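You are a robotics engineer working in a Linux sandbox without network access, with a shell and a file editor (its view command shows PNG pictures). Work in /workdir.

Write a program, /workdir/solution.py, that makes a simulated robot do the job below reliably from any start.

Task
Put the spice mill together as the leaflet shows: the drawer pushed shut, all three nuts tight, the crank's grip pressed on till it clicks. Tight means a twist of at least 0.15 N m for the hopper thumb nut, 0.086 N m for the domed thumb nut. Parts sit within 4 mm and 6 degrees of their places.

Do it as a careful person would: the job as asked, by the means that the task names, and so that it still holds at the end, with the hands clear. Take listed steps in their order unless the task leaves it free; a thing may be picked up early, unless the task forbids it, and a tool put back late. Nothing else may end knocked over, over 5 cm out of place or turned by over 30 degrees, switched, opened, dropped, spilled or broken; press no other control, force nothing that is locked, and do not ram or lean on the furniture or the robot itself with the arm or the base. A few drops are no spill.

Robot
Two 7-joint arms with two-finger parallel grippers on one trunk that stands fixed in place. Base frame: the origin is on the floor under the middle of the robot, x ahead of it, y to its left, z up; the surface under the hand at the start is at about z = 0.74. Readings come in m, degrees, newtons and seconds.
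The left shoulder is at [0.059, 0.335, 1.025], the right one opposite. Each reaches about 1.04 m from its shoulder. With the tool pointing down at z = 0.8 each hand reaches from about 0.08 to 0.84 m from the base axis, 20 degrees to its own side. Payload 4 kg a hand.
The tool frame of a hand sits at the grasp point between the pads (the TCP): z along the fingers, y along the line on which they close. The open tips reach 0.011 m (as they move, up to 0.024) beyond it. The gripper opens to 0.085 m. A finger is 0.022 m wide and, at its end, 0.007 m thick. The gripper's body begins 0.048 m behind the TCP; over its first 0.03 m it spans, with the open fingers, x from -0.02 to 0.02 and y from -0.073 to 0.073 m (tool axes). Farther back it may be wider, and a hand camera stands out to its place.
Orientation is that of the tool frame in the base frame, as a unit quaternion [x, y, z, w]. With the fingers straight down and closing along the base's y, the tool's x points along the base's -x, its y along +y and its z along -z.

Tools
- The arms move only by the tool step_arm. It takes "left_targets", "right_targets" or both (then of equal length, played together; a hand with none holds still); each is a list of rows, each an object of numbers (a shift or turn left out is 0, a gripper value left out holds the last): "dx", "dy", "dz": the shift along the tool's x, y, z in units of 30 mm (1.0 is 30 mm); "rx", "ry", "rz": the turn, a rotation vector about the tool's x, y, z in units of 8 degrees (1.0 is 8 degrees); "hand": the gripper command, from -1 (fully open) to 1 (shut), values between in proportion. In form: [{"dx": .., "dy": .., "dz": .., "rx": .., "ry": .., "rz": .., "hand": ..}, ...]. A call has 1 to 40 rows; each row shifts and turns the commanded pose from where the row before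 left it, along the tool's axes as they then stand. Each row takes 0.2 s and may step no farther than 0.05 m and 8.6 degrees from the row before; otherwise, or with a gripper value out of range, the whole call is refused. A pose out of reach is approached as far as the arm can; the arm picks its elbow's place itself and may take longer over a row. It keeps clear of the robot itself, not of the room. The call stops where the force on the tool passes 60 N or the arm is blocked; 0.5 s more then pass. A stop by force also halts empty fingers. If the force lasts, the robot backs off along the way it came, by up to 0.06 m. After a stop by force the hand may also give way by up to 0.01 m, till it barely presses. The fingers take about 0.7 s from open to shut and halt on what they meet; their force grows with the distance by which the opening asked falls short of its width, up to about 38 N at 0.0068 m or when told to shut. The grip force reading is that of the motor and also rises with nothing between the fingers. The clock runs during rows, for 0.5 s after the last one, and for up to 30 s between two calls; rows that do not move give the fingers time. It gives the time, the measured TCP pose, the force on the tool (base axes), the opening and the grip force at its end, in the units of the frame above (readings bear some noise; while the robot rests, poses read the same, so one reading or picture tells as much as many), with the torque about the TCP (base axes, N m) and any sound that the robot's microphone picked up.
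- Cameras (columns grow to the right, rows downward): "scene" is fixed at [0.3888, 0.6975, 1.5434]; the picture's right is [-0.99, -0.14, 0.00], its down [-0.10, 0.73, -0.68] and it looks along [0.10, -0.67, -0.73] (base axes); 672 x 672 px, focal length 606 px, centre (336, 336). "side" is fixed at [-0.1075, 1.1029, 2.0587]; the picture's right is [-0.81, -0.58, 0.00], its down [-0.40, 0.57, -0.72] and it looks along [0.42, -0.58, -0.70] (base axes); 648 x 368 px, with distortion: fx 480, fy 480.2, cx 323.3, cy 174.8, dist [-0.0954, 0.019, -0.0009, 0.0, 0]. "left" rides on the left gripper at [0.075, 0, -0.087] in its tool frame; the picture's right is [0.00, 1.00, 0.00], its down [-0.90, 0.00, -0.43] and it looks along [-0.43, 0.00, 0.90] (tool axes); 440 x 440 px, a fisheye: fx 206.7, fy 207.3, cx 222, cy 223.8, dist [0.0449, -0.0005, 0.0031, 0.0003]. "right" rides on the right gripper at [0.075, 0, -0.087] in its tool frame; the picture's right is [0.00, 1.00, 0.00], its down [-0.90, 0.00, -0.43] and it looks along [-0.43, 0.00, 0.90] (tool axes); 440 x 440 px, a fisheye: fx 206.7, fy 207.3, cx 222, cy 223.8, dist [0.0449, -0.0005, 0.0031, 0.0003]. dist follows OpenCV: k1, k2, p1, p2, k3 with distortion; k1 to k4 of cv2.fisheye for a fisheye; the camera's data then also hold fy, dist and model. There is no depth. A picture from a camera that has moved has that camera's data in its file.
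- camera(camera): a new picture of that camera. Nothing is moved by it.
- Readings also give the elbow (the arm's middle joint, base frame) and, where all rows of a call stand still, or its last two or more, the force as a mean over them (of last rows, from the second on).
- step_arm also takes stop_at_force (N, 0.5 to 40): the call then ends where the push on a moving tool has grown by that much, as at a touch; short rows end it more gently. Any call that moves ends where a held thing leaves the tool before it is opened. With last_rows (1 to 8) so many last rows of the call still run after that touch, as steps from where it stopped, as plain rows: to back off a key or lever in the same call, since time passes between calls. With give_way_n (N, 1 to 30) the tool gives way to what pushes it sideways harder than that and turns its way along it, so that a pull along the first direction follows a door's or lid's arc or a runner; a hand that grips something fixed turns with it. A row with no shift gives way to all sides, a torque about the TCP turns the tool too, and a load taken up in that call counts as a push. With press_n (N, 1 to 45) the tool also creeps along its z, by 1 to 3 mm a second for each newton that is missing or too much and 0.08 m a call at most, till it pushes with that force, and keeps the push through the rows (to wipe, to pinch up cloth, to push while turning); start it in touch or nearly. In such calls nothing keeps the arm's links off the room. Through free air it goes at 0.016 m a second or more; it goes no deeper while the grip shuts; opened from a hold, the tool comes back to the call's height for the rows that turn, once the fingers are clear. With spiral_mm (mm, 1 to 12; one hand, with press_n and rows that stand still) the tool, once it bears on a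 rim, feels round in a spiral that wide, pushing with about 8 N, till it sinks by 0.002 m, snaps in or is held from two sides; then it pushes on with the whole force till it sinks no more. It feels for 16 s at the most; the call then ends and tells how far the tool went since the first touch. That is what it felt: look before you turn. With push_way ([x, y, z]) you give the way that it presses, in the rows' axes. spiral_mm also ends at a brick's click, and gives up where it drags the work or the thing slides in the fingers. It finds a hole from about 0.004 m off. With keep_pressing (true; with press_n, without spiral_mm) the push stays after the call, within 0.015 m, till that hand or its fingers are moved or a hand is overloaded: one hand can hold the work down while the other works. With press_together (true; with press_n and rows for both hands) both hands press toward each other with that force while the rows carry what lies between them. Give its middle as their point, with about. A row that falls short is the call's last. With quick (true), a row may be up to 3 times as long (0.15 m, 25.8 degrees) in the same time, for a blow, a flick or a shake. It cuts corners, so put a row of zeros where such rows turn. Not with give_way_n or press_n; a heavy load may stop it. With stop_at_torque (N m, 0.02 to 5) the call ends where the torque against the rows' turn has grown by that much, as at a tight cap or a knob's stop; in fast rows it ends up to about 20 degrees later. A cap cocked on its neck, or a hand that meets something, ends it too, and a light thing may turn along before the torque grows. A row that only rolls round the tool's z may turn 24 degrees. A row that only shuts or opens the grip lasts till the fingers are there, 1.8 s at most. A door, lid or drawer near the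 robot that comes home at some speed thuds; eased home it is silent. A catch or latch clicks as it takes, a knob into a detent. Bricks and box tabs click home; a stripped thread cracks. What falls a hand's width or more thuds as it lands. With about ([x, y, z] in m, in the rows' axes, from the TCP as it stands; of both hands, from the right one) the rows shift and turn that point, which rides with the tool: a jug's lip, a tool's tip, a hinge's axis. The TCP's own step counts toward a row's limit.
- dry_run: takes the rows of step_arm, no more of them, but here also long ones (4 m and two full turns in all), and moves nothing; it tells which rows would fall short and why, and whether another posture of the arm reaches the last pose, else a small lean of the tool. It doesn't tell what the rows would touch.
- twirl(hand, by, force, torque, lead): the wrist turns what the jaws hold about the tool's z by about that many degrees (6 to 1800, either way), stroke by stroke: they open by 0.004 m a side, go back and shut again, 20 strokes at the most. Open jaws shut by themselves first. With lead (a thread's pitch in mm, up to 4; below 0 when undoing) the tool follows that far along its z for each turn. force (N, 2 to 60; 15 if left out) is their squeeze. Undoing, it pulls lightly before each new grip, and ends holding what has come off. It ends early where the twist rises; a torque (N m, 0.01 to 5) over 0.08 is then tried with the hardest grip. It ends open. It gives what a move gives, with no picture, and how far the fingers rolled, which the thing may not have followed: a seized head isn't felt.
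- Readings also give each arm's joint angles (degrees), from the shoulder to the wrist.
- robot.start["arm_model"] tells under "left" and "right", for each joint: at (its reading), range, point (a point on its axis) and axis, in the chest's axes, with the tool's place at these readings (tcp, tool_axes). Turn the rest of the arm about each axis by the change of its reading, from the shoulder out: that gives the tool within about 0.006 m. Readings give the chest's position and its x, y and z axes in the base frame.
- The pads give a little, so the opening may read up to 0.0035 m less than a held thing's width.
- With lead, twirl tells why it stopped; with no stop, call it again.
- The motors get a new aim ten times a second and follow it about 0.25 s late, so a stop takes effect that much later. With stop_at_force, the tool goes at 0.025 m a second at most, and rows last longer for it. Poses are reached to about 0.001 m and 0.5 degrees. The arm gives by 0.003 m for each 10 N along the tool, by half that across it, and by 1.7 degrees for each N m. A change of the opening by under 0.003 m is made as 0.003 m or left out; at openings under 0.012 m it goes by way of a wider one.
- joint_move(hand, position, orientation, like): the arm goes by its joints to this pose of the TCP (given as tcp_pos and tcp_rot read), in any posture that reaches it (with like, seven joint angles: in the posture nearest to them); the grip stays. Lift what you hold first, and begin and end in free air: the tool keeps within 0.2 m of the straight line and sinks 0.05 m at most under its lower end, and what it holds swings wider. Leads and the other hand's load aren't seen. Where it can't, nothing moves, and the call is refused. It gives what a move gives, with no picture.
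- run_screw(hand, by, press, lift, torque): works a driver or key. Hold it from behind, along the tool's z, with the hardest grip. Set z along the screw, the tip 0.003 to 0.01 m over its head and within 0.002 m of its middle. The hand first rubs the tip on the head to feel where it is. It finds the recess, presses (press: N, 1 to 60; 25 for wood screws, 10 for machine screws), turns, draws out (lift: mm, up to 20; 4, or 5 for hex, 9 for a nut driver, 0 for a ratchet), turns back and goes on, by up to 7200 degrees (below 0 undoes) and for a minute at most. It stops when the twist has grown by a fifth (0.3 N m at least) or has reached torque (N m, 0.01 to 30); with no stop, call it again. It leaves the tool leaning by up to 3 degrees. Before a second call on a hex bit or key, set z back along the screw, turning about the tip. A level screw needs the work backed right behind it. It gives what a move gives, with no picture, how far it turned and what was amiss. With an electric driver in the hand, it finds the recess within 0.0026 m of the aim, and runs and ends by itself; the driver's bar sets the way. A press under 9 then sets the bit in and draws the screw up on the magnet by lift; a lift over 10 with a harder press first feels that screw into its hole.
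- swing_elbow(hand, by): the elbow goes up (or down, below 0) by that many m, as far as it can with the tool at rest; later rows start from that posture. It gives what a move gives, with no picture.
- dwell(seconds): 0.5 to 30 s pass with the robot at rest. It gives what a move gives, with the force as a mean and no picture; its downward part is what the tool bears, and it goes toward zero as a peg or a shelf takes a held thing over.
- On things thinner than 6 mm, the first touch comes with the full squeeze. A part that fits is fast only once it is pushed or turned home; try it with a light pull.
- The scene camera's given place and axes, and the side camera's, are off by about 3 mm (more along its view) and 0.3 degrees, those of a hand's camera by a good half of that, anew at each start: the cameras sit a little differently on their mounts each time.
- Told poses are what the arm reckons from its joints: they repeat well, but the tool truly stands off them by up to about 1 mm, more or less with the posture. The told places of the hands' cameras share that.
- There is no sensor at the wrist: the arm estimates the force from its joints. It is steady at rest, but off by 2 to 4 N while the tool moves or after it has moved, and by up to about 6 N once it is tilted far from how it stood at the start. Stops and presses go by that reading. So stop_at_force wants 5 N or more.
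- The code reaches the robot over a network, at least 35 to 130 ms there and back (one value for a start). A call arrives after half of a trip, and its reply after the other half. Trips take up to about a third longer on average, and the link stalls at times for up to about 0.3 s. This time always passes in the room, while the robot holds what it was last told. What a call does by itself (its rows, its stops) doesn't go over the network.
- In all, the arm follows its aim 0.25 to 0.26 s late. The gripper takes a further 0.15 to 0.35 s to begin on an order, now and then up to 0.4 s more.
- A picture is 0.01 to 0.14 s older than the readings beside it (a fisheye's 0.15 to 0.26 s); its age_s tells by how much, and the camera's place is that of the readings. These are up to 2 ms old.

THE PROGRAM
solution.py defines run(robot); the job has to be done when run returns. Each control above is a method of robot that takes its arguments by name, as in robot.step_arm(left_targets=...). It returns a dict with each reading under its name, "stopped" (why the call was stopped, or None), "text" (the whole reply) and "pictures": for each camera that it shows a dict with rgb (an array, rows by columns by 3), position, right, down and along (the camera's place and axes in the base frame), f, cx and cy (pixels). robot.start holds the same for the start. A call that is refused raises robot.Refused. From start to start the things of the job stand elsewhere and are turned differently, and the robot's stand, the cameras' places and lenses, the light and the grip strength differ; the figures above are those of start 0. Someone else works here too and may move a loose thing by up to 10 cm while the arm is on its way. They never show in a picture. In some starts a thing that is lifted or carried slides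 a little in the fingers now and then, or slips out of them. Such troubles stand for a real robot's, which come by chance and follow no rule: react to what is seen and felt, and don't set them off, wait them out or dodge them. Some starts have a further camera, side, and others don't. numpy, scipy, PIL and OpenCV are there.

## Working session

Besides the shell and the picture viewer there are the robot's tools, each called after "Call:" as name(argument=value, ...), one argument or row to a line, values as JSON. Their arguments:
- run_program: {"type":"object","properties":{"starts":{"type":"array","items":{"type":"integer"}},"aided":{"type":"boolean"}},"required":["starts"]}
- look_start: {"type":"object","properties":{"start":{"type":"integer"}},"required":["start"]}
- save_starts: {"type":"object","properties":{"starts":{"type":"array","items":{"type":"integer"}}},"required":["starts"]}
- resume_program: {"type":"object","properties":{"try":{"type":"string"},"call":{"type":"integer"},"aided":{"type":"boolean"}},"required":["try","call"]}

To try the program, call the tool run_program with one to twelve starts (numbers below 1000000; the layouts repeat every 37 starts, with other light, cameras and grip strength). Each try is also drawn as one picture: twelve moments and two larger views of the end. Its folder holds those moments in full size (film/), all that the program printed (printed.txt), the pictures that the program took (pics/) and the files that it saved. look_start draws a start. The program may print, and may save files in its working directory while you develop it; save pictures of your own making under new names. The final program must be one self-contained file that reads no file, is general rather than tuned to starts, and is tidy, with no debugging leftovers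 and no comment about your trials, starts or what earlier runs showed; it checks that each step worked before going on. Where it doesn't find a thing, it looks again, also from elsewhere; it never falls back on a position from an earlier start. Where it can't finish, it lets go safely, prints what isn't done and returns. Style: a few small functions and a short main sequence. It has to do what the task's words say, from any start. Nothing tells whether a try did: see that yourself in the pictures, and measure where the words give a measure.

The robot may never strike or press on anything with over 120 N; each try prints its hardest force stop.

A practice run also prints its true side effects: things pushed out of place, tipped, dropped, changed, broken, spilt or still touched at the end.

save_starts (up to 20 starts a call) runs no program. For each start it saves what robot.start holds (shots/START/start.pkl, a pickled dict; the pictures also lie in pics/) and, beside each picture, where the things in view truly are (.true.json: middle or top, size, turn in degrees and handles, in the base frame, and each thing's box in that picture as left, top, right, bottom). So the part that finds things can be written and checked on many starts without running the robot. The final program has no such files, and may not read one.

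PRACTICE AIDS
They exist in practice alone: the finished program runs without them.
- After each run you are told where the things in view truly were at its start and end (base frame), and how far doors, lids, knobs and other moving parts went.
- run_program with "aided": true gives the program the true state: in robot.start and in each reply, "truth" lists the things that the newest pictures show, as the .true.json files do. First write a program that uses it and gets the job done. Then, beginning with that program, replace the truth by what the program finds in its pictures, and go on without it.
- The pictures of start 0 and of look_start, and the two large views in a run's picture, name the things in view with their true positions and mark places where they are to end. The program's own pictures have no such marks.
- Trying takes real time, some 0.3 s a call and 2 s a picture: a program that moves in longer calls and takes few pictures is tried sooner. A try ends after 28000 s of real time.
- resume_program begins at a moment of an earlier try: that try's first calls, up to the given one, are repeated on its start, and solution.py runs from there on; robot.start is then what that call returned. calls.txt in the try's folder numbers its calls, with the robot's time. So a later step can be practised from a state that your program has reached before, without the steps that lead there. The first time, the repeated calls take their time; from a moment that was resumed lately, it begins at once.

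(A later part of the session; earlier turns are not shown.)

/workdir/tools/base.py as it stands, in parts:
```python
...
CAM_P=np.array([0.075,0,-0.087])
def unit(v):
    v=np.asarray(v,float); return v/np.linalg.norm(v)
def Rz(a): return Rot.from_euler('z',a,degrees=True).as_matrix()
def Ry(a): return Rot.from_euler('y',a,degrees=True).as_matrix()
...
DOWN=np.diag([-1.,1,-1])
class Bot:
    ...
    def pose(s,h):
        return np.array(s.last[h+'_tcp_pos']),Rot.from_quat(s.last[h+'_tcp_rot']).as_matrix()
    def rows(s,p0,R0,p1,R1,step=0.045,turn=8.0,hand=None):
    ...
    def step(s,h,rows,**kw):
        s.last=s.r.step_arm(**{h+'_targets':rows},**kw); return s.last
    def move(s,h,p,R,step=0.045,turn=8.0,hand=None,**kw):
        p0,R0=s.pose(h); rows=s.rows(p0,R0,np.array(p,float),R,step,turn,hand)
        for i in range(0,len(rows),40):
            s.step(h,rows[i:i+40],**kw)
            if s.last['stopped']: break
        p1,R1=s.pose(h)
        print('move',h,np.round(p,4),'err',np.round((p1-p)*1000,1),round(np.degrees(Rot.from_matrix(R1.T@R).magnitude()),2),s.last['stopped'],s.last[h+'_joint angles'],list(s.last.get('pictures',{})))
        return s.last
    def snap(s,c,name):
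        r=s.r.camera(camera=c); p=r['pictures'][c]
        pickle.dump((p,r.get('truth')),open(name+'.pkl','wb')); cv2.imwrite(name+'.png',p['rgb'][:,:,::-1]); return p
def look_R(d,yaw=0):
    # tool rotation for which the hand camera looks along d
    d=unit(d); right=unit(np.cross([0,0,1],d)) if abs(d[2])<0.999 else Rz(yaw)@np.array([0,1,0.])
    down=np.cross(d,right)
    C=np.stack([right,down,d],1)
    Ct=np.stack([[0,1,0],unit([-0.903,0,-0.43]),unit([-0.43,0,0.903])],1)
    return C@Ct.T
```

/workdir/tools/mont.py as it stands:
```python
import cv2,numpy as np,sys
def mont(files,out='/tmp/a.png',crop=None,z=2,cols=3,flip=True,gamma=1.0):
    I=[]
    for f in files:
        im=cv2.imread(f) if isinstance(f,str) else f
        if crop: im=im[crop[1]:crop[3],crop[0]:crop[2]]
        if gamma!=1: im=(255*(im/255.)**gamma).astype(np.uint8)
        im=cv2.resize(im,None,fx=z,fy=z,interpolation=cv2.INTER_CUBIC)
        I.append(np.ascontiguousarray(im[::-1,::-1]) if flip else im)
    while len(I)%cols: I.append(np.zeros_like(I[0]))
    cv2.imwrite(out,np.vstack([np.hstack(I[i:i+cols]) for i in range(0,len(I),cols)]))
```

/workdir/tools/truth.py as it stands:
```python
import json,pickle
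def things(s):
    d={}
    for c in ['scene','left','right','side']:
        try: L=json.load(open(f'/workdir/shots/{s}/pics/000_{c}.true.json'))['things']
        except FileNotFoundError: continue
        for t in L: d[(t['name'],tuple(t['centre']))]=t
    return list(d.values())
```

View /tmp/a.png

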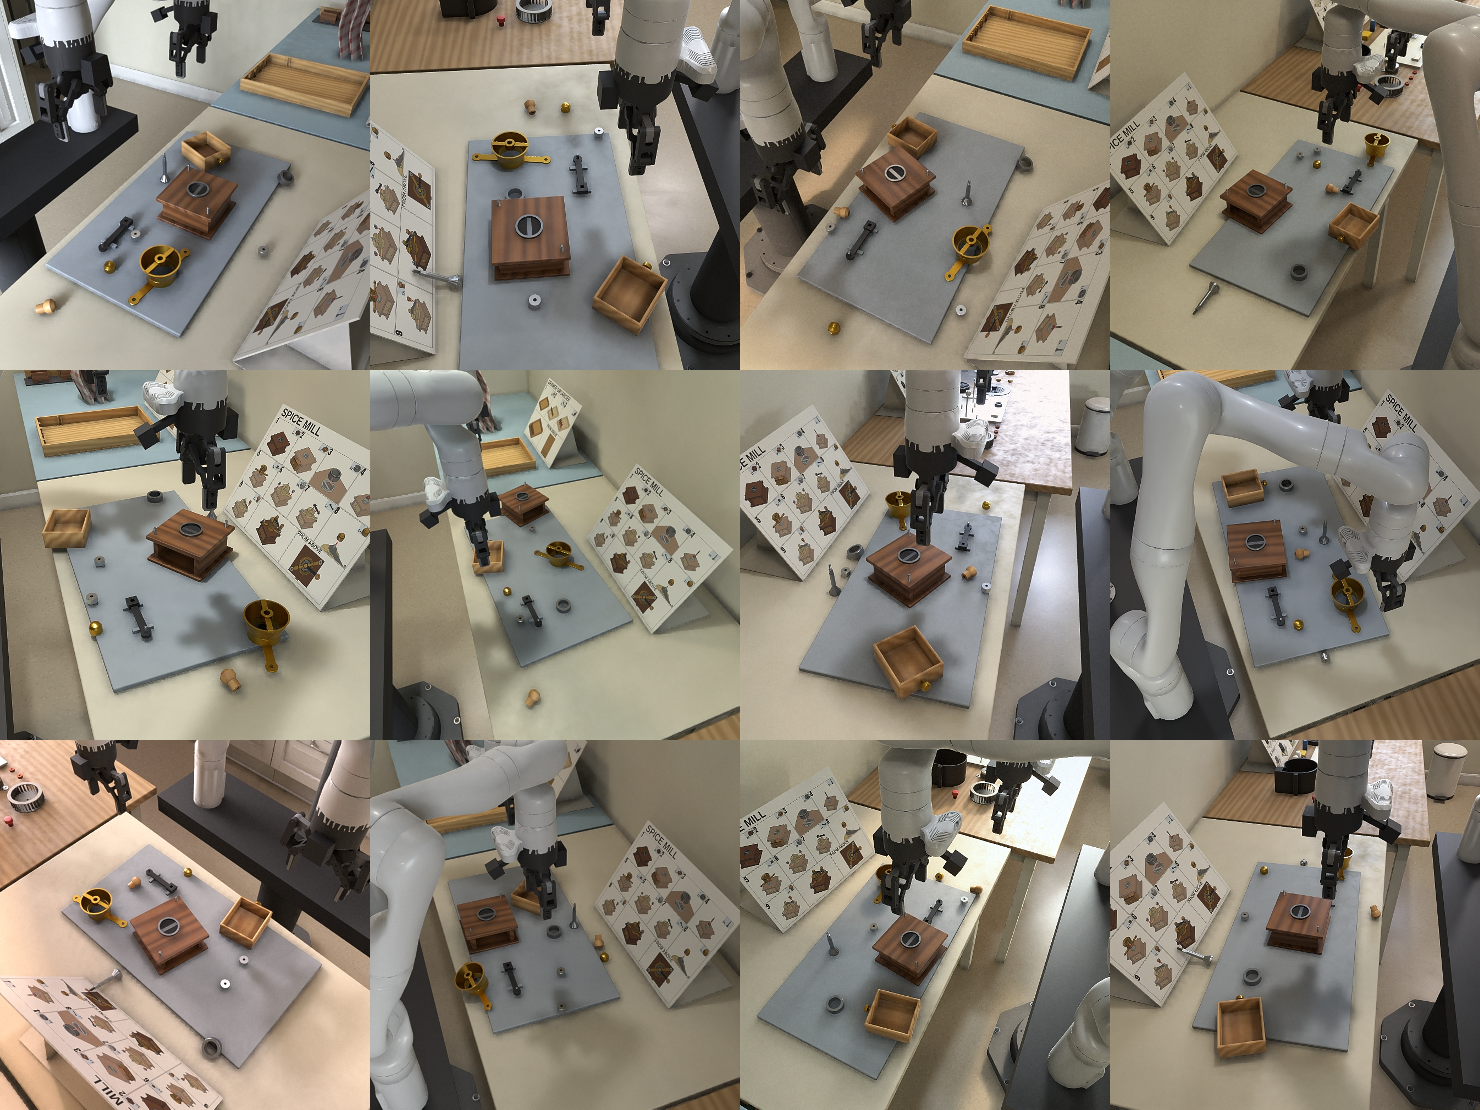

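```bash
cd /workdir; python3 -c "
import sys; sys.path.insert(0,'tools')
from base import *
from truth import *
np.set_printoptions(precision=4,suppress=True,linewidth=200)
for s in range(0,37,5):
    st=pickle.load(open(f'shots/{s}/start.pkl','rb'))
    for h in ['left','right']:
        p=st['pictures'][h]; R=Rot.from_quat(st[h+'_tcp_rot']).as_matrix()
        print(s,h,R.T@(p['position']-st[h+'_tcp_pos']),R.T@p['along'],p['f'],p['fy'],p['cx'],p['cy'],p['dist'],p['rgb'].shape,st[h+'_grip_width'])
for s in range(37):
    T=things(s); b=[t for t in T if t['name']=='grey work board'][0]; l=[t for t in T if t['name']=='leaflet']
    print(s,b['centre'],b['yaw'],[(t['centre'],t['yaw']) for t in l],end=' | ')
"
```

```text
0 left [ 0.0756  0.0006 -0.0874] [-0.4291  0.0003  0.9033] 206.7 207.3 222.0 223.8 [ 0.0449 -0.0005  0.0031  0.0003] (440, 440, 3) 0.0852
0 right [ 0.075   0.0008 -0.0875] [-0.4301  0.0004  0.9027] 206.7 207.3 222.0 223.8 [ 0.0449 -0.0005  0.0031  0.0003] (440, 440, 3) 0.0852
5 left [ 0.0745  0.0009 -0.087 ] [-0.4294 -0.0014  0.9031] 206.7 207.3 222.0 223.8 [ 0.0449 -0.0005  0.0031  0.0003] (440, 440, 3) 0.085
5 right [ 0.0742  0.0004 -0.0877] [-0.4303 -0.0009  0.9027] 206.7 207.3 222.0 223.8 [ 0.0449 -0.0005  0.0031  0.0003] (440, 440, 3) 0.085
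10 left [ 0.0742 -0.0005 -0.0873] [-0.4286 -0.0011  0.9035] 206.7 207.3 222.0 223.8 [ 0.0449 -0.0005  0.0031  0.0003] (440, 440, 3) 0.0853
10 right [ 0.0745 -0.0006 -0.0875] [-0.429  -0.0017  0.9033] 206.7 207.3 222.0 223.8 [ 0.0449 -0.0005  0.0031  0.0003] (440, 440, 3) 0.0853
15 left [ 0.0744  0.0009 -0.0873] [-0.4314 -0.0009  0.9021] 206.7 207.3 222.0 223.8 [ 0.0449 -0.0005  0.0031  0.0003] (440, 440, 3) 0.0853
15 right [ 0.0739 -0.0001 -0.0878] [-0.43   -0.0004  0.9029] 206.7 207.3 222.0 223.8 [ 0.0449 -0.0005  0.0031  0.0003] (440, 440, 3) 0.0853
20 left [ 0.0759 -0.0001 -0.0874] [-0.4308 -0.0008  0.9024] 206.7 207.3 222.0 223.8 [ 0.0449 -0.0005  0.0031  0.0003] (440, 440, 3) 0.0852
20 right [ 0.0759  0.0004 -0.0877] [-0.4305 -0.0004  0.9026] 206.7 207.3 222.0 223.8 [ 0.0449 -0.0005  0.0031  0.0003] (440, 440, 3) 0.0852
25 left [ 0.0753 -0.0006 -0.087 ] [-0.4296  0.0001  0.903 ] 206.7 207.3 222.0 223.8 [ 0.0449 -0.0005  0.0031  0.0003] (440, 440, 3) 0.0851
25 right [ 0.076  -0.0006 -0.0874] [-0.43    0.0009  0.9029] 206.7 207.3 222.0 223.8 [ 0.0449 -0.0005  0.0031  0.0003] (440, 440, 3) 0.0851
30 left [ 0.0741  0.0005 -0.0872] [-0.4296  0.001   0.903 ] 206.7 207.3 222.0 223.8 [ 0.0449 -0.0005  0.0031  0.0003] (440, 440, 3) 0.0853
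30 right [ 0.0739 -0.0003 -0.0875] [-0.4304  0.002   0.9026] 206.7 207.3 222.0 223.8 [ 0.0449 -0.0005  0.0031  0.0003] (440, 440, 3) 0.0853
35 left [ 0.0762  0.0004 -0.0873] [-0.4296 -0.0004  0.903 ] 206.7 207.3 222.0 223.8 [ 0.0449 -0.0005  0.0031  0.0003] (440, 440, 3) 0.0852
35 right [ 0.0762  0.0007 -0.0877] [-0.4303  0.0005  0.9027] 206.7 207.3 222.0 223.8 [ 0.0449 -0.0005  0.0031  0.0003] (440, 440, 3) 0.0852
0 [0.553, 0.12, 0.75] -96.0 [] | 1 [0.525, 0.149, 0.75] -90.0 [] | 2 [0.543, 0.143, 0.75] -90.0 [] | 3 [0.594, -0.014, 0.75] -91.0 [] | 4 [0.524, 0.001, 0.75] -91.0 [] | 5 [0.569, 0.007, 0.75] -90.0 [] | 6 [0.485, 0.024, 0.75] -88.0 [([0.836, -0.011, 0.873], -86.0)] | 7 [0.545, -0.014, 0.75] -95.0 [] | 8 [0.522, 0.075, 0.75] -89.0 [] | 9 [0.51, -0.024, 0.75] -90.0 [([0.833, -0.042, 0.873], -87.0)] | 10 [0.62, 0.083, 0.75] -85.0 [] | 11 [0.621, 0.057, 0.75] -89.0 [] | 12 [0.536, 0.139, 0.75] -87.0 [] | 13 [0.545, 0.092, 0.75] -89.0 [] | 14 [0.561, 0.138, 0.75] -86.0 [] | 15 [0.569, 0.108, 0.75] -94.0 [] | 16 [0.61, 0.052, 0.75] -97.0 [] | 17 [0.628, 0.082, 0.75] -90.0 [] | 18 [0.447, -0.043, 0.75] -96.0 [([0.766, -0.022, 0.873], -87.0)] | 19 [0.678, 0.083, 0.75] -92.0 [] | 20 [0.543, 0.109, 0.75] -94.0 [] | 21 [0.556, 0.19, 0.75] -93.0 [] | 22 [0.489, -0.01, 0.75] -88.0 [] | 23 [0.62, 0.12, 0.75] -90.0 [] | 24 [0.453, 0.029, 0.75] -86.0 [([0.779, -0.086, 0.873], -96.0)] | 25 [0.54, 0.02, 0.75] -91.0 [] | 26 [0.582, 0.113, 0.75] -90.0 [] | 27 [0.488, -0.019, 0.75] -91.0 [([0.811, 0.095, 0.873], -90.0)] | 28 [0.448, 0.056, 0.75] -91.0 [] | 29 [0.48, 0.023, 0.75] -89.0 [] | 30 [0.437, 0.013, 0.75] -92.0 [([0.792, -0.122, 0.873], -91.0)] | 31 [0.587, 0.232, 0.75] -91.0 [] | 32 [0.552, 0.017, 0.75] -95.0 [] | 33 [0.562, 0.153, 0.75] -88.0 [] | 34 [0.566, 0.124, 0.75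] -90.0 [] | 35 [0.439, -0.008, 0.75] -87.0 [([0.766, -0.142, 0.873], -87.0)] | 36 [0.586, 0.084, 0.75] -88.0 [] | 
```

```bash
cd /workdir; cat >> tools/base.py <<'E'
class Kin:
    def __init__(s,start,h):
        m=start['arm_model'][h]; C=np.array(start['chest axes']).T; c=np.array(start['chest position'])
        s.q0=np.radians(m['at']); s.lim=np.radians(m['range']); s.pt=np.array(m['point'])@C.T+c
        s.ax=np.array([unit(a) for a in m['axis']])@C.T; s.p=C@m['tcp']+c
        s.R=Rot.from_matrix(C@np.array(m['tool_axes']).T).as_matrix(); s.side=1 if h=='left' else -1
    def fk(s,q):
        R=np.eye(3);t=np.zeros(3);P=[];A=[]
        Rs=Rot.from_rotvec(s.ax*(q-s.q0)[:,None]).as_matrix()
        for i in range(7):
            P.append(R@s.pt[i]+t);A.append(R@s.ax[i])
            t=t+R@(s.pt[i]-Rs[i]@s.pt[i]);R=R@Rs[i]
        return R@s.p+t,R@s.R,np.array(P),np.array(A)
    def ik(s,p,R,q=None):
        q=s.q0.copy() if q is None else q.copy()
        for it in range(60):
            p1,R1,P,A=s.fk(q)
            e=np.r_[p-p1,0.3*Rot.from_matrix(R@R1.T).as_rotvec(),0.02*(s.q0[2]-q[2])]
            J=np.vstack([np.cross(A,p1-P).T,0.3*A.T,0.02*np.eye(7)[2]])
            d=np.linalg.solve(J.T@J+1e-5*np.eye(7),J.T@e); q+=d*min(1,0.4/max(1e-9,abs(d).max()))
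            q[6]=(q[6]+np.pi)%(2*np.pi)-np.pi
            q[:6]=np.clip(q[:6],s.lim[:6,0]+0.05,s.lim[:6,1]-0.05)
            if abs(d).max()<1e-4: break
        return q,np.linalg.norm(e[:6])
def jmove(b,h,p,R):
    k=Kin(b.r.start,h); q,e=k.ik(np.array(p,float),R)
    if e>0.002 or abs(q[6])>np.radians(172): print('no ik',h,np.round(p,3),round(e,4)); return None
    try: b.last=b.r.joint_move(hand=h,position=[float(v) for v in p],orientation=Rot.from_matrix(R).as_quat().tolist(),like=np.degrees(q).tolist())
    except b.r.Refused as ex: print('refused',ex); return None
    p1,R1=b.pose(h)
    print('jmove',h,np.round(p,3),'err',np.round((p1-p)*1000,1),b.last['stopped'],np.round(np.degrees(q)),b.last[h+'_joint angles'],b.last['time'])
    return b.last
E
cat tools/base.py > solution.py; cat >> solution.py <<'E'
def run(robot):
    b=Bot(robot)
    r=jmove(b,'right',[0.45,-0.2,0.95],Rz(-90)@DOWN); print(r['text'])
    p0,R0=b.pose('right')
    r=robot.dry_run(right_targets=[dict(dz=2),dict(dy=5),dict(rz=-10),dict(rz=-10),dict(dx=20)]); print({k:v for k,v in r.items()})
    r=robot.dry_run(right_targets=[dict(dz=2)]); print({k:v for k,v in r.items()})
    for i in range(3):
        b.step('right',[{}]*10); print(b.last['right_joint angles'],b.last['right_tcp_pos'])
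    for i in range(2):
        b.move('right',[0.45,-0.2,0.85],R0); b.move('right',[0.45,-0.2,0.95],R0)
    for i in range(4):
        b.step('right',[dict(dx=0.0003/0.03)]); print(b.last['right_tcp_pos'])
    # look at the right gripper with the left camera
    tgt=np.array([0.45,-0.08,0.97])
    R=look_R([0,-1,-0.05])
    R=Rz(-90)@DOWN@Ry(-60)
    jmove(b,'left',tgt+np.array([0,0.27,0.06])-R@CAM_P,R)
    k=0
    for yaw,hand in [(0,-1),(-90,-1),(-90,0),(-90,1),(-180,1)]:
        jmove(b,'right',tgt,Rz(yaw)@DOWN)
        r=b.step('right',[dict(hand=hand)]*2); print(r['right_grip_width'],r['right_gripper_force'],r['time'])
        b.snap('left',f'grip{k}'); pickle.dump((b.pose('right'),r['right_grip_width']),open(f'grip{k}_pose.pkl','wb')); k+=1
    for hand in np.linspace(1,-1,11):
        r=b.step('right',[dict(hand=float(hand))]); print(round(hand,2),r['right_grip_width'],r['right_gripper_force'],r['time'])
        r=b.step('right',[{}]); print('   ',r['right_grip_width'])
E
```

```text
(no output)
```

Call:
run_program(
  starts=[0],
)

```text
start 0: the program ran to its end; ended at 80 s after 52 calls; force stops 0; side effects: none; picture: runs/005_start0/film.png
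truly, at the start (base frame, m): mill case middle [0.664, 0.124, 0.794], turned 76.0 degrees; mill drawer middle [0.685, 0.33, 0.774], turned -3.0 degrees; grinding ring middle [0.624, 0.007, 0.76], turned 91.0 degrees; mill spindle middle [0.6, 0.378, 0.795], turned 96.0 degrees; hopper middle [0.63, -0.166, 0.779], turned -96.0 degrees; mill crank middle [0.457, -0.038, 0.77], turned -96.0 degrees; hopper thumb nut middle [0.367, 0.11, 0.751], turned -96.0 degrees; hopper thumb nut middle [0.406, 0.167, 0.76], turned -137.0 degrees; domed thumb nut middle [0.492, 0.161, 0.762], turned -119.0 degrees; crank grip middle [0.529, -0.124, 0.765], turned 111.0 degrees; grey work board middle [0.553, 0.12, 0.75], turned -96.0 degrees
truly, at the end (base frame, m): mill case middle [0.664, 0.124, 0.794], turned 76.0 degrees; mill drawer middle [0.685, 0.33, 0.774], turned -3.0 degrees; grinding ring middle [0.624, 0.007, 0.76], turned 91.0 degrees; mill spindle middle [0.6, 0.378, 0.795], turned 96.0 degrees; hopper middle [0.63, -0.166, 0.779], turned -96.0 degrees; mill crank middle [0.457, -0.038, 0.77], turned -96.0 degrees; hopper thumb nut middle [0.367, 0.11, 0.751], turned -96.0 degrees; hopper thumb nut middle [0.406, 0.167, 0.76], turned -137.0 degrees; domed thumb nut middle [0.492, 0.161, 0.762], turned -119.0 degrees; crank grip middle [0.529, -0.124, 0.765], turned 111.0 degrees; grey work board middle [0.553, 0.12, 0.75], turned -96.0 degrees
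': None, 'text': 'right hand would fall short: row 4, 5 (row 4: joint 7 at its end (1 is at the shoulder); short by 0.001 m and 14.0 degrees; another posture of the arm reaches the last pose)', 'right hand would fall short': 'row 4, 5 (row 4: joint 7 at its end (1 is at the shoulder); short by 0.001 m and 14.0 degrees; another posture of the arm reaches the last pose)', 'pictures': {}}
{'stopped': None, 'text': 'every row is in reach', 'every row is in reach': '', 'pictures': {}}
[-3.9, 23.0, -30.9, 100.2, 13.5, 60.7, 58.3] [0.4499, -0.2, 0.95]
[-3.9, 23.0, -30.9, 100.2, 13.5, 60.7, 58.3] [0.4499, -0.2, 0.95]
[-3.9, 23.0, -30.9, 100.2, 13.5, 60.7, 58.3] [0.4499, -0.2, 0.95]
move right [ 0.45 -0.2   0.85] err [0.3 1.4 0.5] 0.16 None [0.0, 31.9, -26.5, 108.4, 19.9, 44.6, 52.5] []
move right [ 0.45 -0.2   0.95] err [-0.5 -1.6 -0.2] 0.11 None [-4.2, 22.8, -30.8, 100.5, 13.4, 60.5, 58.5] []
move right [ 0.45 -0.2   0.85] err [ 0.7  0.7 -0.1] 0.23 None [-0.1, 31.9, -26.4, 108.4, 19.9, 44.6, 52.7] []
move right [ 0.45 -0.2   0.95] err [-1.1 -0.7  0.1] 0.23 None [-4.0, 22.7, -30.8, 100.6, 13.4, 60.4, 58.4] []
[0.4491, -0.2006, 0.9499]
[0.4488, -0.1994, 0.9499]
[0.4488, -0.1996, 0.9498]
[0.4488, -0.1995, 0.9499]
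jmove left [0.45  0.077 1.051] err [-0.4 -0.4 -0.2] None [-25.  25. -31. 109. -57.  61. -58.] [-23.9, 24.7, -29.3, 109.4, -57.6, 61.5, -57.6] 33.2
jmove right [ 0.45 -0.08  0.97] err [-0.1  0.6  0.2] None [ 11.  28. -32.  88.  16.  68. 133.] [10.9, 28.7, -33.4, 88.3, 16.6, 68.0, 132.7] 37.8
0.0852 0.0 38.9
jmove right [ 0.45 -0.08  0.97] err [-0.1  0.3  0. ] None [ 11.  28. -32.  88.  16.  68.  43.] [12.1, 28.4, -31.5, 88.2, 15.7, 68.0, 43.7] 44.3
0.0852 0.0 45.3
jmove right [ 0.45 -0.08  0.97] err [-0.1  0.2  0. ] None [ 11.  28. -32.  88.  16.  68.  43.] [12.1, 28.4, -31.5, 88.2, 15.7, 68.0, 43.7] 46.3
0.042 0.1 47.9
jmove right [ 0.45 -0.08  0.97] err [-0.1  0.2 -0.1] None [ 11.  28. -32.  88.  16.  68.  43.] [12.1, 28.4, -31.5, 88.2, 15.7, 68.0, 43.7] 48.9
0.0 30.8 50.9
jmove right [ 0.45 -0.08  0.97] err [ 0.2 -0.2  0.5] None [ 11.  28. -32.  88.  16.  68. -47.] [11.8, 28.3, -31.7, 88.3, 15.5, 67.8, -46.3] 56.4
0.0 29.9 57.4
1.0 0.0 30.8 58.4
    0.0
0.8 0.0079 0.0 60.5
    0.0079
0.6 0.0168 0.1 62.5
    0.0168
0.4 0.026 0.0 64.6
    0.026
0.2 0.034 0.0 66.6
    0.034
0.0 0.0428 0.1 68.6
    0.0428
-0.2 0.0508 0.0 70.7
    0.0508
-0.4 0.06 0.2 72.7
    0.06
-0.6 0.0679 0.1 74.8
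    0.0679
-0.8 0.0768 0.1 76.8
    0.0768
-1.0 0.0848 0.1 78.8
    0.0848
```

```bash
cd /workdir; cat runs/*_start0/printed.txt | tail -75 | head -55 | cut -c1-900
```

```text
move left [0.6451 0.3632 0.89  ] err [ 0.  -0.1 -0.5] 0.0 None [-47.0, 87.8, -111.9, 89.9, 89.4, 87.0, 175.3] []
move left [0.6937 0.124  0.89  ] err [-11.3  51.9   0.4] 13.92 None [11.2, 78.0, -91.1, 4.2, 85.1, 115.7, 171.8] []
move left [0.6937 0.124  0.8654] err [-11.2  51.9  25. ] 13.92 None [11.2, 78.0, -91.1, 4.2, 85.1, 115.7, 171.8] []
move left [0.6825 0.1759 0.8904] err [0.  0.1 0. ] 0.0 None [11.2, 78.0, -91.1, 4.2, 85.1, 115.7, 171.8] []
move left [0.6238 0.124  0.89  ] err [0.  0.5 0. ] 0.33 None [-13.4, 69.3, -88.5, 93.5, 94.1, 83.5, 98.3] []
move left [0.6238 0.124  0.8665] err [-0.5 -0.8 -1. ] 0.31 None [-13.3, 71.0, -86.5, 94.9, 96.0, 81.5, 97.2] []
move left [0.6233 0.1232 0.89  ] err [-0.2  0.2  0.9] 0.16 None [-13.5, 69.4, -88.9, 93.5, 94.0, 83.5, 99.0] []
move left [0.6502 0.1618 0.89  ] err [-5.2 -7.   0. ] 13.36 None [-26.5, 83.5, -105.4, 86.0, 86.5, 80.7, 175.5] []
move left [0.6502 0.1618 0.8665] err [-5.5 -6.6 21.9] 13.5 None [-24.0, 89.8, -114.6, 86.1, 93.8, 89.6, 175.2] []
jmove right [ 0.45 -0.2   0.95] err [0.  0.  0.1] None [ -5.  23. -32. 100.  14.  60.  58.] [-3.9, 23.1, -30.8, 100.2, 13.5, 60.8, 58.3] 5.3
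time: 5.3
left_tcp_pos: [0.411, 0.2062, 1.1194]
left_tcp_rot: [0.0, 1.0, 0.0, 0.001]
left_ft_force: [0.1, 0.7, 0.2]
left_wrist_torque: [-0.1, 0.01, 0.05]
left_grip_width: 0.0852
left_gripper_force: 0.1
left_joint angles: [-6.4, 9.9, -31.4, 83.6, 5.2, 87.9, 155.2]
left_elbow: [0.1278, 0.344, 1.4401]
right_tcp_pos: [0.45, -0.2, 0.9501]
right_tcp_rot: [0.708, 0.706, -0.003, 0.001]
right_ft_force: [1.8, 1.3, 1.3]
right_wrist_torque: [-0.15, 0.41, 0.08]
right_grip_width: 0.0852
right_gripper_force: 0.1
right_joint angles: [-3.9, 23.1, -30.8, 100.2, 13.5, 60.8, 58.3]
right_elbow: [0.2209, -0.3468, 1.4129]
chest position: [-0.0002, 0.0002, 1.0249]
chest axes: [[1.0, 0.0, 0.0], [0.0, 1.0, 0.0], [0.0, 0.0, 1.0]]
{'stopped': None, 'text': 'right hand would fall short: row 4, 5 (row 4: joint 7 at its end (1 is at the shoulder); short by 0.001 m and 14.0 degrees; another posture of the arm reaches the last pose)', 'right hand would fall short': 'row 4, 5 (row 4: joint 7 at its end (1 is at the shoulder); short by 0.001 m and 14.0 degrees; another posture of the arm reaches the last pose)', 'pictures': {}}
{'stopped': None, 'text': 'every row is in reach', 'every row is in reach': '', 'pictures': {}}
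[-3.9, 23.0, -30.9, 100.2, 13.5, 60.7, 58.3] [0.4499, -0.2, 0.95]
[-3.9, 23.0, -30.9, 100.2, 13.5, 60.7, 58.3] [0.4499, -0.2, 0.95]
[-3.9, 23.0, -30.9, 100.2, 13.5, 60.7, 58.3] [0.4499, -0.2, 0.95]
move right [ 0.45 -0.2   0.85] err [0.3 1.4 0.5] 0.16 None [0.0, 31.9, -26.5, 108.4, 19.9, 44.6, 52.5] []
move right [ 0.45 -0.2   0.95] err [-0.5 -1.6 -0.2] 0.11 None [-4.2, 22.8, -30.8, 100.5, 13.4, 60.5, 58.5] []
move right [ 0.45 -0.2   0.85] err [ 0.7  0.7 -0.1] 0.23 None [-0.1, 31.9, -26.4, 108.4, 19.9, 44.6, 52.7] []
move right [ 0.45 -0.2   0.95] err [-1.1 -0.7  0.1] 0.23 None [-4.0, 22.7, -30.8, 100.6, 13.4, 60.4, 58.4] []
[0.4491, -0.2006, 0.9499]
[0.4488, -0.1994, 0.9499]
[0.4488, -0.1996, 0.9498]
[0.4488, -0.1995, 0.9499]
jmove left [0.45  0.077 1.051] err [-0.4 -0.4 -0.2] None [-25.  25. -31. 109. -57.  61. -58.] [-23.9, 24.7, -29.3, 109.4, -57.6, 61.5, -57.6] 33.2
jmove right [ 0.45 -0.08  0.97] err [-0.1  0.6  0.2] None [ 11.  28. -32.  88.  16.  68. 133.] [10.9, 28.7, -33.4, 88.3, 16.6, 68.0, 132.7] 37.8
0.0852 0.0 38.9
jmove right [ 0.45 -0.08  0.97] err [-0.1  0.3  0. ] None [ 11.  28. -32.  88.  16.  68.  43.] [12.1, 28.4, -31.5, 88.2, 15.7, 68.0, 43.7] 44.3
0.0852 0.0 45.3
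jmove right [ 0.45 -0.08  0.97] err [-0.1  0.2  0. ] None [ 11.  28. -32.  88.  16.  68.  43.] [12.1, 28.4, -31.5, 88.2, 15.7, 68.0, 43.7] 46.3
0.042 0.1 47.9
jmove right [ 0.45 -0.08  0.97] err [-0.1  0.2 -0.1] None [ 11.  28. -32.  88.  16.  68.  43.] [12.1, 28.4, -31.5, 88.2, 15.7, 68.0, 43.7] 48.9
0.0 30.8 50.9
jmove right [ 0.45 -0.08  0.97] err [ 0.2 -0.2  0.5] None [ 11.  28. -32.  88.  16.  68. -47.] [11.8, 28.3, -31.7, 88.3, 15.5, 67.8, -46.3] 56.4
0.0 29.9 57.4
1.0 0.0 30.8 58.4
    0.0
```

```bash
cd /workdir; cat > tools/grid.py <<'E'
import sys; sys.path.insert(0,'/workdir/tools')
from base import *
from mont import *
def proj(p,P):
    C=np.stack([p['right'],p['down'],p['along']]); X=(np.asarray(P)-p['position'])@C.T
    r=np.hypot(X[...,0],X[...,1])+1e-12; th=np.arctan2(r,X[...,2]); k=p['dist']
    td=th*(1+k[0]*th**2+k[1]*th**4+k[2]*th**6+k[3]*th**8)
    return np.stack([p['cx']+p['f']*td*X[...,0]/r,p['cy']+p['fy']*td*X[...,1]/r],-1)
def rect(p,o,u,v,ur,vr,res,grid=0.01,gamma=0.6):
    a=np.arange(ur[0],ur[1],res); b=np.arange(vr[0],vr[1],res)
    P=o+a[None,:,None]*u+b[:,None,None]*v; uv=proj(p,P).astype(np.float32)
    im=cv2.remap(p['rgb'][:,:,::-1].copy(),uv[...,0],uv[...,1],cv2.INTER_CUBIC)
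    im=(255*(im/255.)**gamma).astype(np.uint8); g=im.copy()
    for x in np.arange(np.ceil(ur[0]/grid),ur[1]/grid):
        i=int(round((x*grid-ur[0])/res)); cv2.line(g,(i,0),(i,len(b)),(0,0,255) if x==0 else (255,255,0),1)
        if x%2==0: cv2.putText(im,str(int(round(x*grid*1000))),(i-8,10),0,0.35,(0,0,255),1)
    for x in np.arange(np.ceil(vr[0]/grid),vr[1]/grid):
        i=int(round((x*grid-vr[0])/res)); cv2.line(g,(0,i),(len(a),i),(0,0,255) if x==0 else (255,255,0),1)
        if x%2==0: cv2.putText(im,str(int(round(x*grid*1000))),(0,i+3),0,0.35,(0,0,255),1)
    return cv2.addWeighted(im,0.8,g,0.2,0)
E
python3 -c "
import sys; sys.path.insert(0,'tools')
from grid import *
I=[]
for k,ax in [(0,0),(4,0),(1,1),(3,1)]:
    p,_=pickle.load(open(f'runs/005_start0/grip{k}.pkl','rb')); (t,R),w=pickle.load(open(f'runs/005_start0/grip{k}_pose.pkl','rb'))
    I.append(rect(p,t,R[:,ax],R[:,2],(-0.1,0.12),(-0.24,0.04),0.0006))
cv2.imwrite('/tmp/a.png',np.hstack(I))
"
```

```text
(no output)
```

View /tmp/a.png

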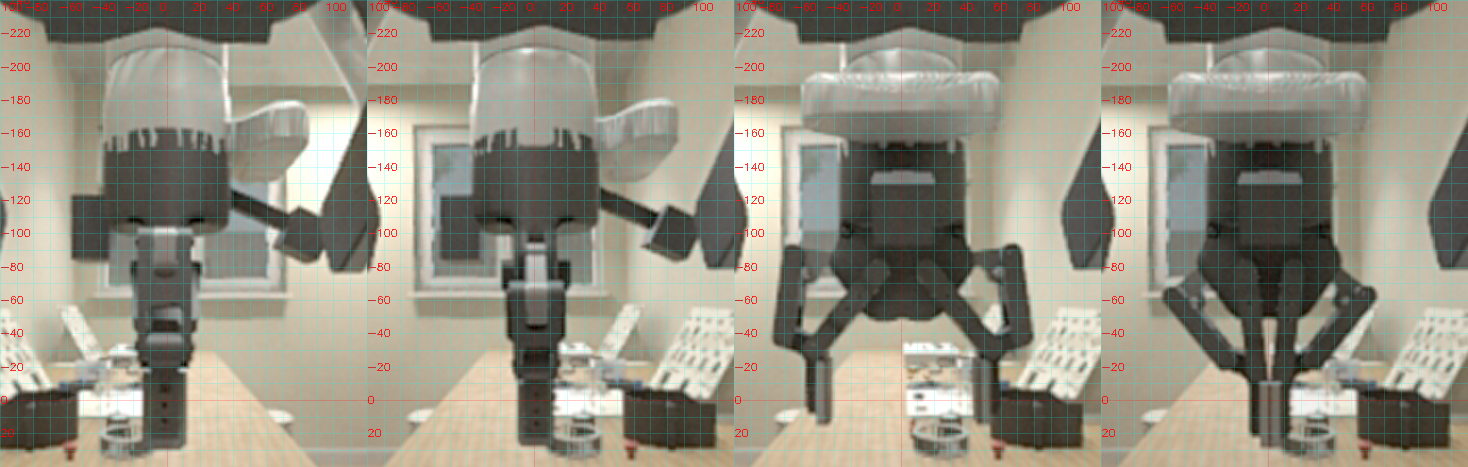

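```bash
cd /workdir; cat >> tools/base.py <<'E'
def find(T,name,k=0): return [t for t in T if t['name']==name][k]
def shot(b,c,name,h=None):
    r=b.r.camera(camera=c); p=r['pictures'][c]
    pickle.dump(dict(pic=p,hand=c,left=b.pose('left'),right=b.pose('right'),wl=b.last['left_grip_width'],wr=b.last['right_grip_width']),open(name+'.pkl','wb'))
    return p
def view(b,h,c,az,tilt,D,name,zmin=0.80,up=0):
    R=Rz(az)@DOWN@Ry(-tilt)
    d=R@Ry(up)@unit([-0.43,0,0.903])
    p=c-d*D-R@CAM_P
    while p[2]<zmin or (p+R@CAM_P)[2]<zmin+0.005: p=p-d*0.003
    q,e=Kin(b.r.start,h).ik(p,R)
    if e>0.002 or abs(q[6])>np.radians(165): return False
    p0,R0=b.pose(h)
    if p0[2]<0.885: b.step(h,b.rows(p0,R0,np.array([p0[0],p0[1],0.89]),R0))
    if jmove(b,h,[p[0],p[1],max(p[2],0.89)],R) is None: return False
    if p[2]<0.89: b.step(h,b.rows(*b.pose(h),p,R)+[{}])
    pic=shot(b,h,name); t,R=b.pose(h)
    print(name,np.round(R.T@(pic['position']-t)*1000,1))
    return True
E
cat tools/base.py > solution.py; cat >> solution.py <<'E'
def run(robot):
    b=Bot(robot)
    T=robot.start['truth']
    jmove(b,'left',[0.40,0.45,1.1],Rz(-90)@DOWN)
    def tour(h,names):
        for n,k,zmin in names:
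            t=find(T,n,k); c=np.array(t['centre'])
            for j,(az,tilt) in enumerate([(0,0),(-20,40),(-90,0),(-90,40),(-180,-25),(-250,35)]):
                if n=='mill case': 
                    view(b,h,c+[0,0,0.02],az,tilt,0.1,n.replace(' ','_')+f'{k}_{h}{j}',zmin=zmin)
                else: view(b,h,c,az,tilt,0.09,n.replace(' ','_')+f'{k}_{h}{j}',zmin=zmin)
        p0,R0=b.pose(h); b.move(h,[p0[0],p0[1],0.95],R0)
    tour('right',[('hopper',0,0.835),('mill crank',0,0.81),('crank grip',0,0.81),('domed thumb nut',0,0.81),('mill case',0,0.862)])
    jmove(b,'right',[0.40,-0.45,1.1],Rz(-90)@DOWN)
    tour('left',[('mill drawer',0,0.862),('mill spindle',0,0.862),('grinding ring',0,0.862),('hopper thumb nut',0,0.83),('mill case',0,0.862)])
E
python3 -c "
import sys; sys.path.insert(0,'tools')
from truth import *
for s in [27,30,35]:
  print(s,[(t['name'],t['centre'],t['yaw']) for t in things(s)])"
```

```text
27 [('mill case', [0.523, -0.019, 0.794], -91.0), ('mill drawer', [0.498, 0.271, 0.774], -177.0), ('grinding ring', [0.625, 0.145, 0.76], -179.0), ('mill spindle', [0.509, 0.113, 0.795], -50.0), ('hopper', [0.576, -0.21, 0.779], -91.0), ('mill crank', [0.407, -0.185, 0.77], -91.0), ('hopper thumb nut', [0.681, -0.225, 0.748], -2.0), ('hopper thumb nut', [0.651, -0.107, 0.76], 159.0), ('domed thumb nut', [0.344, -0.267, 0.762], -105.0), ('crank grip', [0.47, -0.133, 0.765], -21.0), ('grey work board', [0.488, -0.019, 0.75], -91.0), ('leaflet', [0.811, 0.095, 0.873], -90.0)]
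30 [('mill case', [0.563, 0.018, 0.794], -106.0), ('mill drawer', [0.346, 0.154, 0.774], -49.0), ('grinding ring', [0.524, 0.248, 0.76], -69.0), ('mill spindle', [0.599, 0.212, 0.795], 151.0), ('hopper', [0.541, -0.212, 0.779], -89.0), ('mill crank', [0.351, -0.151, 0.77], -92.0), ('hopper thumb nut', [0.461, -0.148, 0.76], -94.0), ('hopper thumb nut', [0.38, -0.374, 0.748], -146.0), ('domed thumb nut', [0.438, 0.033, 0.762], 158.0), ('crank grip', [0.249, -0.351, 0.752], -24.0), ('grey work board', [0.437, 0.013, 0.75], -92.0), ('leaflet', [0.792, -0.122, 0.873], -91.0)]
35 [('mill case', [0.474, -0.006, 0.794], -87.0), ('mill drawer', [0.344, 0.167, 0.774], 33.0), ('grinding ring', [0.54, 0.309, 0.756], 105.0), ('mill spindle', [0.476, 0.134, 0.795], 99.0), ('hopper', [0.54, -0.193, 0.779], -87.0), ('mill crank', [0.369, -0.18, 0.77], -87.0), ('hopper thumb nut', [0.324, -0.225, 0.76], 41.0), ('hopper thumb nut', [0.38, -0.353, 0.748], -160.0), ('domed thumb nut', [0.441, -0.297, 0.762], 103.0), ('crank grip', [0.626, -0.031, 0.752], 12.0), ('leaflet', [0.766, -0.142, 0.873], -87.0), ('grey work board', [0.439, -0.008, 0.75], -87.0)]
```

Call:
run_program(
  starts=[35,30],
  aided=true,
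)

```text
start 35: the program ran to its end; ended at 422 s after 190 calls; force stops 0; side effects: none; picture: runs/006_start35/film.png
truly, at the start (base frame, m): mill case middle [0.474, -0.006, 0.794], turned -87.0 degrees; mill drawer middle [0.344, 0.167, 0.774], turned 33.0 degrees; grinding ring middle [0.54, 0.309, 0.756], turned 105.0 degrees; mill spindle middle [0.476, 0.134, 0.795], turned 99.0 degrees; hopper middle [0.54, -0.193, 0.779], turned -87.0 degrees; mill crank middle [0.369, -0.18, 0.77], turned -87.0 degrees; hopper thumb nut middle [0.324, -0.225, 0.76], turned 41.0 degrees; hopper thumb nut middle [0.38, -0.353, 0.748], turned -160.0 degrees; domed thumb nut middle [0.441, -0.297, 0.762], turned 103.0 degrees; crank grip middle [0.626, -0.031, 0.752], turned 12.0 degrees; leaflet middle [0.766, -0.142, 0.873], turned -87.0 degrees; grey work board middle [0.439, -0.008, 0.75], turned -87.0 degrees
truly, at the end (base frame, m): mill case middle [0.472, -0.005, 0.794], turned -88.0 degrees; mill drawer middle [0.344, 0.167, 0.774], turned 33.0 degrees; grinding ring middle [0.54, 0.309, 0.756], turned 105.0 degrees; mill spindle middle [0.476, 0.134, 0.795], turned 99.0 degrees; hopper middle [0.54, -0.193, 0.779], turned -87.0 degrees; mill crank middle [0.369, -0.18, 0.77], turned -87.0 degrees; hopper thumb nut middle [0.324, -0.225, 0.76], turned 41.0 degrees; hopper thumb nut middle [0.38, -0.353, 0.748], turned -160.0 degrees; domed thumb nut middle [0.441, -0.297, 0.762], turned 103.0 degrees; crank grip middle [0.626, -0.031, 0.752], turned 12.0 degrees; grey work board middle [0.439, -0.008, 0.75], turned -87.0 degrees; leaflet middle [0.767, -0.142, 0.873], turned -88.0 degrees
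   92.   26.   59. -112.] [-20.5, 36.5, -33.1, 92.4, 22.4, 57.7, -109.3] 322.7
grinding_ring0_left2 [ 75.4  -1.2 -87. ]
jmove left [0.54  0.469 0.89 ] err [ 0.1 -0.4  0.4] None [-53.  56. -37.  72.  -6.  78. -63.] [-52.6, 55.6, -36.7, 71.6, -6.3, 77.7, -62.9] 328.0
grinding_ring0_left3 [ 75.4  -1.3 -87. ]
jmove left [0.511 0.309 0.89 ] err [-0.3  0.  -0.1] None [-25.  23. -37. 124.  57.  20. -58.] [-22.7, 22.4, -33.5, 124.0, 52.6, 18.6, -53.8] 333.8
grinding_ring0_left4 [ 74.1  -0.2 -87.8]
jmove left [0.583 0.19  0.89 ] err [0.1 0.2 0.2] None [ 15.  64. -37.  48.  50. 108.  28.] [16.1, 63.1, -34.8, 48.4, 48.0, 106.8, 28.2] 341.0
grinding_ring0_left5 [ 74.8   1.  -86.9]
jmove left [ 0.324 -0.225  0.89 ] err [0.  0.4 0. ] None [ 49.  54. -37.  59.  30.  75.  98.] [49.1, 54.1, -37.4, 59.1, 30.3, 75.4, 98.3] 347.2
hopper_thumb_nut0_left0 [ 75.8   0.1 -87.6]
jmove left [ 0.248 -0.198  0.89 ] err [-0.2  0.4  0.5] None [ 66.  43. -37. 101.  79.  64.  55.] [66.7, 42.6, -36.2, 100.9, 78.3, 63.6, 54.3] 352.8
hopper_thumb_nut0_left1 [ 75.6  -0.6 -88. ]
jmove left [ 0.324 -0.145  0.89 ] err [-0.5 -0.1 -0.4] None [ 20.  36. -37. 116. -58.   7. -79.] [19.5, 36.1, -37.7, 116.2, -60.2, 6.6, -77.1] 363.0
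hopper_thumb_nut0_left3 [ 75.3  -1.  -87.3]
jmove left [ 0.294 -0.225  0.89 ] err [ 0.1 -0.2 -0.4] None [  61.   50.  -37.   75.   56.   72. -110.] [62.0, 49.2, -34.3, 74.7, 54.4, 71.0, -109.3] 372.0
hopper_thumb_nut0_left4 [ 73.9  -0.3 -87.6]
jmove left [ 0.484 -0.006  0.89 ] err [-0.1 -0.1  0.3] None [ 18.  45. -37.  79.  28.  66. 121.] [18.3, 44.7, -37.2, 78.8, 27.8, 65.6, 121.2] 386.7
mill_case0_left0 [ 75.9   0.4 -87.2]
jmove left [0.444 0.005 0.89 ] err [ 0.2  0.1 -0.3] None [ 25.  31. -37. 126. 105.  39.  53.] [24.8, 30.8, -37.2, 126.2, 103.9, 39.4, 53.7] 393.3
mill_case0_left1 [ 76.3  -0.4 -87.6]
jmove left [ 0.474 -0.016  0.89 ] err [-0.3 -0.1 -0.4] None [  20.   45.  -37.   79.   28.   66. -150.] [21.9, 43.7, -33.2, 78.8, 24.9, 65.0, -148.3] 406.0
mill_case0_left2 [ 75.3  -0.9 -87.2]
jmove left [0.474 0.026 0.89 ] err [0.1 0.1 0.2] None [-11.  40. -37. 107. -32.  30. -80.] [-10.2, 39.5, -36.5, 107.5, -32.4, 29.9, -79.9] 412.3
mill_case0_left3 [ 75.3  -1.1 -87.2]
jmove left [ 0.444 -0.006  0.89 ] err [ 0.2 -0.6 -0.1] None [  28.   34.  -37.  106.   60.   48. -100.] [29.1, 33.3, -34.4, 106.1, 58.5, 46.9, -99.2] 419.7
mill_case0_left4 [ 74.1  -0.2 -87.7]
move left [ 0.4439 -0.0058  0.95  ] err [0.  0.  0.8] 0.43 None [25.9, 28.4, -39.1, 101.3, 50.9, 54.1, -90.1] []

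start 30: the program ran to its end; ended at 408 s after 190 calls; force stops 0; side effects: none; picture: runs/006_start30/film.png
truly, at the start (base frame, m): mill case middle [0.563, 0.018, 0.794], turned -106.0 degrees; mill drawer middle [0.346, 0.154, 0.774], turned -49.0 degrees; grinding ring middle [0.524, 0.248, 0.76], turned -69.0 degrees; mill spindle middle [0.599, 0.212, 0.795], turned 151.0 degrees; hopper middle [0.541, -0.212, 0.779], turned -89.0 degrees; mill crank middle [0.351, -0.151, 0.77], turned -92.0 degrees; hopper thumb nut middle [0.461, -0.148, 0.76], turned -94.0 degrees; hopper thumb nut middle [0.38, -0.374, 0.748], turned -146.0 degrees; domed thumb nut middle [0.438, 0.033, 0.762], turned 158.0 degrees; crank grip middle [0.249, -0.351, 0.752], turned -24.0 degrees; grey work board middle [0.437, 0.013, 0.75], turned -92.0 degrees; leaflet middle [0.792, -0.122, 0.873], turned -91.0 degrees
truly, at the end (base frame, m): mill case middle [0.563, 0.018, 0.794], turned -106.0 degrees; mill drawer middle [0.346, 0.154, 0.774], turned -49.0 degrees; grinding ring middle [0.524, 0.248, 0.76], turned -69.0 degrees; mill spindle middle [0.599, 0.212, 0.795], turned 151.0 degrees; hopper middle [0.541, -0.212, 0.779], turned -89.0 degrees; mill crank middle [0.351, -0.151, 0.77], turned -92.0 degrees; hopper thumb nut middle [0.461, -0.148, 0.76], turned -94.0 degrees; hopper thumb nut middle [0.38, -0.374, 0.748], turned -146.0 degrees; domed thumb nut middle [0.438, 0.033, 0.762], turned 158.0 degrees; crank grip middle [0.249, -0.351, 0.752], turned -24.0 degrees; grey work board middle [0.437, 0.013, 0.75], turned -92.0 degrees; leaflet middle [0.792, -0.122, 0.873], turned -91.0 degrees
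51. -40.  84.  -8.  68. -66.] [-50.7, 50.8, -37.7, 83.9, -9.4, 68.3, -64.6] 307.2
grinding_ring0_left3 [ 75.8   0.6 -87.9]
jmove left [0.495 0.248 0.89 ] err [-0.1  0.1  0.5] None [-16.  23. -40. 125.  64.  25. -75.] [-16.5, 23.5, -40.6, 124.8, 63.9, 25.7, -74.9] 313.5
grinding_ring0_left4 [ 75.8  -0.6 -87.2]
jmove left [0.565 0.134 0.89 ] err [ 0.2  0.2 -0.1] None [ 21.  66. -40.  43.  50. 112.  24.] [21.2, 65.7, -38.2, 43.5, 49.0, 110.8, 23.9] 321.1
grinding_ring0_left5 [ 74.6  -0.9 -87.3]
jmove left [ 0.461 -0.148  0.89 ] err [ 0.1  0.  -0.3] None [ 35.  56. -40.  56.  33.  78. 113.] [34.9, 55.7, -39.1, 56.3, 32.5, 77.1, 112.5] 327.9
hopper_thumb_nut0_left0 [ 73.9   0.8 -87.3]
jmove left [ 0.385 -0.121  0.89 ] err [-0.2  0.2  0.3] None [ 43.  39. -40. 111.  90.  53.  59.] [43.9, 38.5, -38.5, 111.2, 89.3, 52.1, 58.3] 333.8
hopper_thumb_nut0_left1 [ 74.9   0.6 -86.6]
jmove left [ 0.461 -0.148  0.89 ] err [ 0.3 -0.3 -0.5] None [  35.   56.  -40.   56.   33.   78. -157.] [36.1, 54.8, -35.0, 56.3, 28.8, 76.1, -155.3] 347.4
hopper_thumb_nut0_left2 [ 75.4   0.8 -87.3]
jmove left [ 0.461 -0.068  0.89 ] err [-0.2  0.2  0.5] None [  1.  43. -40. 103. -24.  23. -96.] [1.3, 42.3, -38.5, 103.4, -26.7, 23.3, -94.1] 353.4
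hopper_thumb_nut0_left3 [ 75.5   1.  -87.5]
jmove left [ 0.431 -0.148  0.89 ] err [-0.6 -0.2 -0.4] None [  42.   47.  -40.   82.   60.   64. -100.] [43.5, 46.3, -36.3, 82.0, 57.7, 62.5, -99.2] 360.6
hopper_thumb_nut0_left4 [ 75.8  -0.5 -86.8]
jmove left [0.573 0.018 0.89 ] err [ 0.1  0.2 -0.2] None [ 14.  53. -40.  63.  32.  74. 130.] [14.0, 53.1, -40.0, 62.9, 32.0, 74.4, 129.4] 375.1
mill_case0_left0 [ 74.    0.7 -87.1]
jmove left [0.533 0.029 0.89 ] err [-0.5  0.2  0. ] None [ 11.  35. -40. 118. 106.  34.  66.] [11.3, 35.3, -39.1, 118.3, 106.2, 33.6, 66.2] 381.4
mill_case0_left1 [ 74.6   1.  -87. ]
jmove left [0.563 0.008 0.89 ] err [-0.3  0.2  0.3] None [  15.   52.  -40.   64.   32.   74. -142.] [17.0, 51.0, -34.5, 64.2, 27.4, 72.3, -139.4] 394.3
mill_case0_left2 [ 75.5   0.9 -87.3]
jmove left [0.563 0.05  0.89 ] err [0.4 0.2 0.2] None [-14.  49. -40.  90. -16.  40. -91.] [-14.1, 48.7, -40.2, 90.3, -15.5, 39.9, -91.2] 399.3
mill_case0_left3 [ 75.4   1.1 -87.8]
jmove left [0.533 0.018 0.89 ] err [0.2 0.3 0.2] None [ 17.  39. -40.  98.  61.  49. -88.] [19.1, 38.4, -36.3, 97.5, 58.9, 47.3, -86.8] 405.7
mill_case0_left4 [ 75.7  -0.6 -87.2]
move left [0.5329 0.0175 0.95  ] err [-0.4 -0.3  0.1] 0.11 None [16.4, 33.8, -40.4, 93.5, 52.4, 53.2, -78.9] []
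```

```bash
cd /workdir; ls runs; ls runs/*_start35/*.pkl | wc -l; grep -v jmove runs/*_start35/printed.txt | head -12
```

```text
003_start24
004_start0
005_start0
006_start30
006_start35
47
hopper0_right0 [ 75.6   0.7 -87.3]
hopper0_right1 [ 75.5   0.5 -88.5]
hopper0_right2 [ 75.9  -0.5 -87.7]
hopper0_right3 [ 75.2  -0.7 -88.1]
hopper0_right4 [ 74.6  -0.5 -88.1]
hopper0_right5 [ 73.9   0.8 -87.5]
mill_crank0_right0 [ 76.1   0.6 -87.9]
mill_crank0_right2 [ 75.6  -1.  -87.5]
mill_crank0_right3 [ 75.3  -0.6 -88. ]
mill_crank0_right5 [ 73.9   0.4 -87.2]
crank_grip0_right0 [ 75.7   0.6 -87.5]
crank_grip0_right1 [ 75.5   0.6 -88.2]
```

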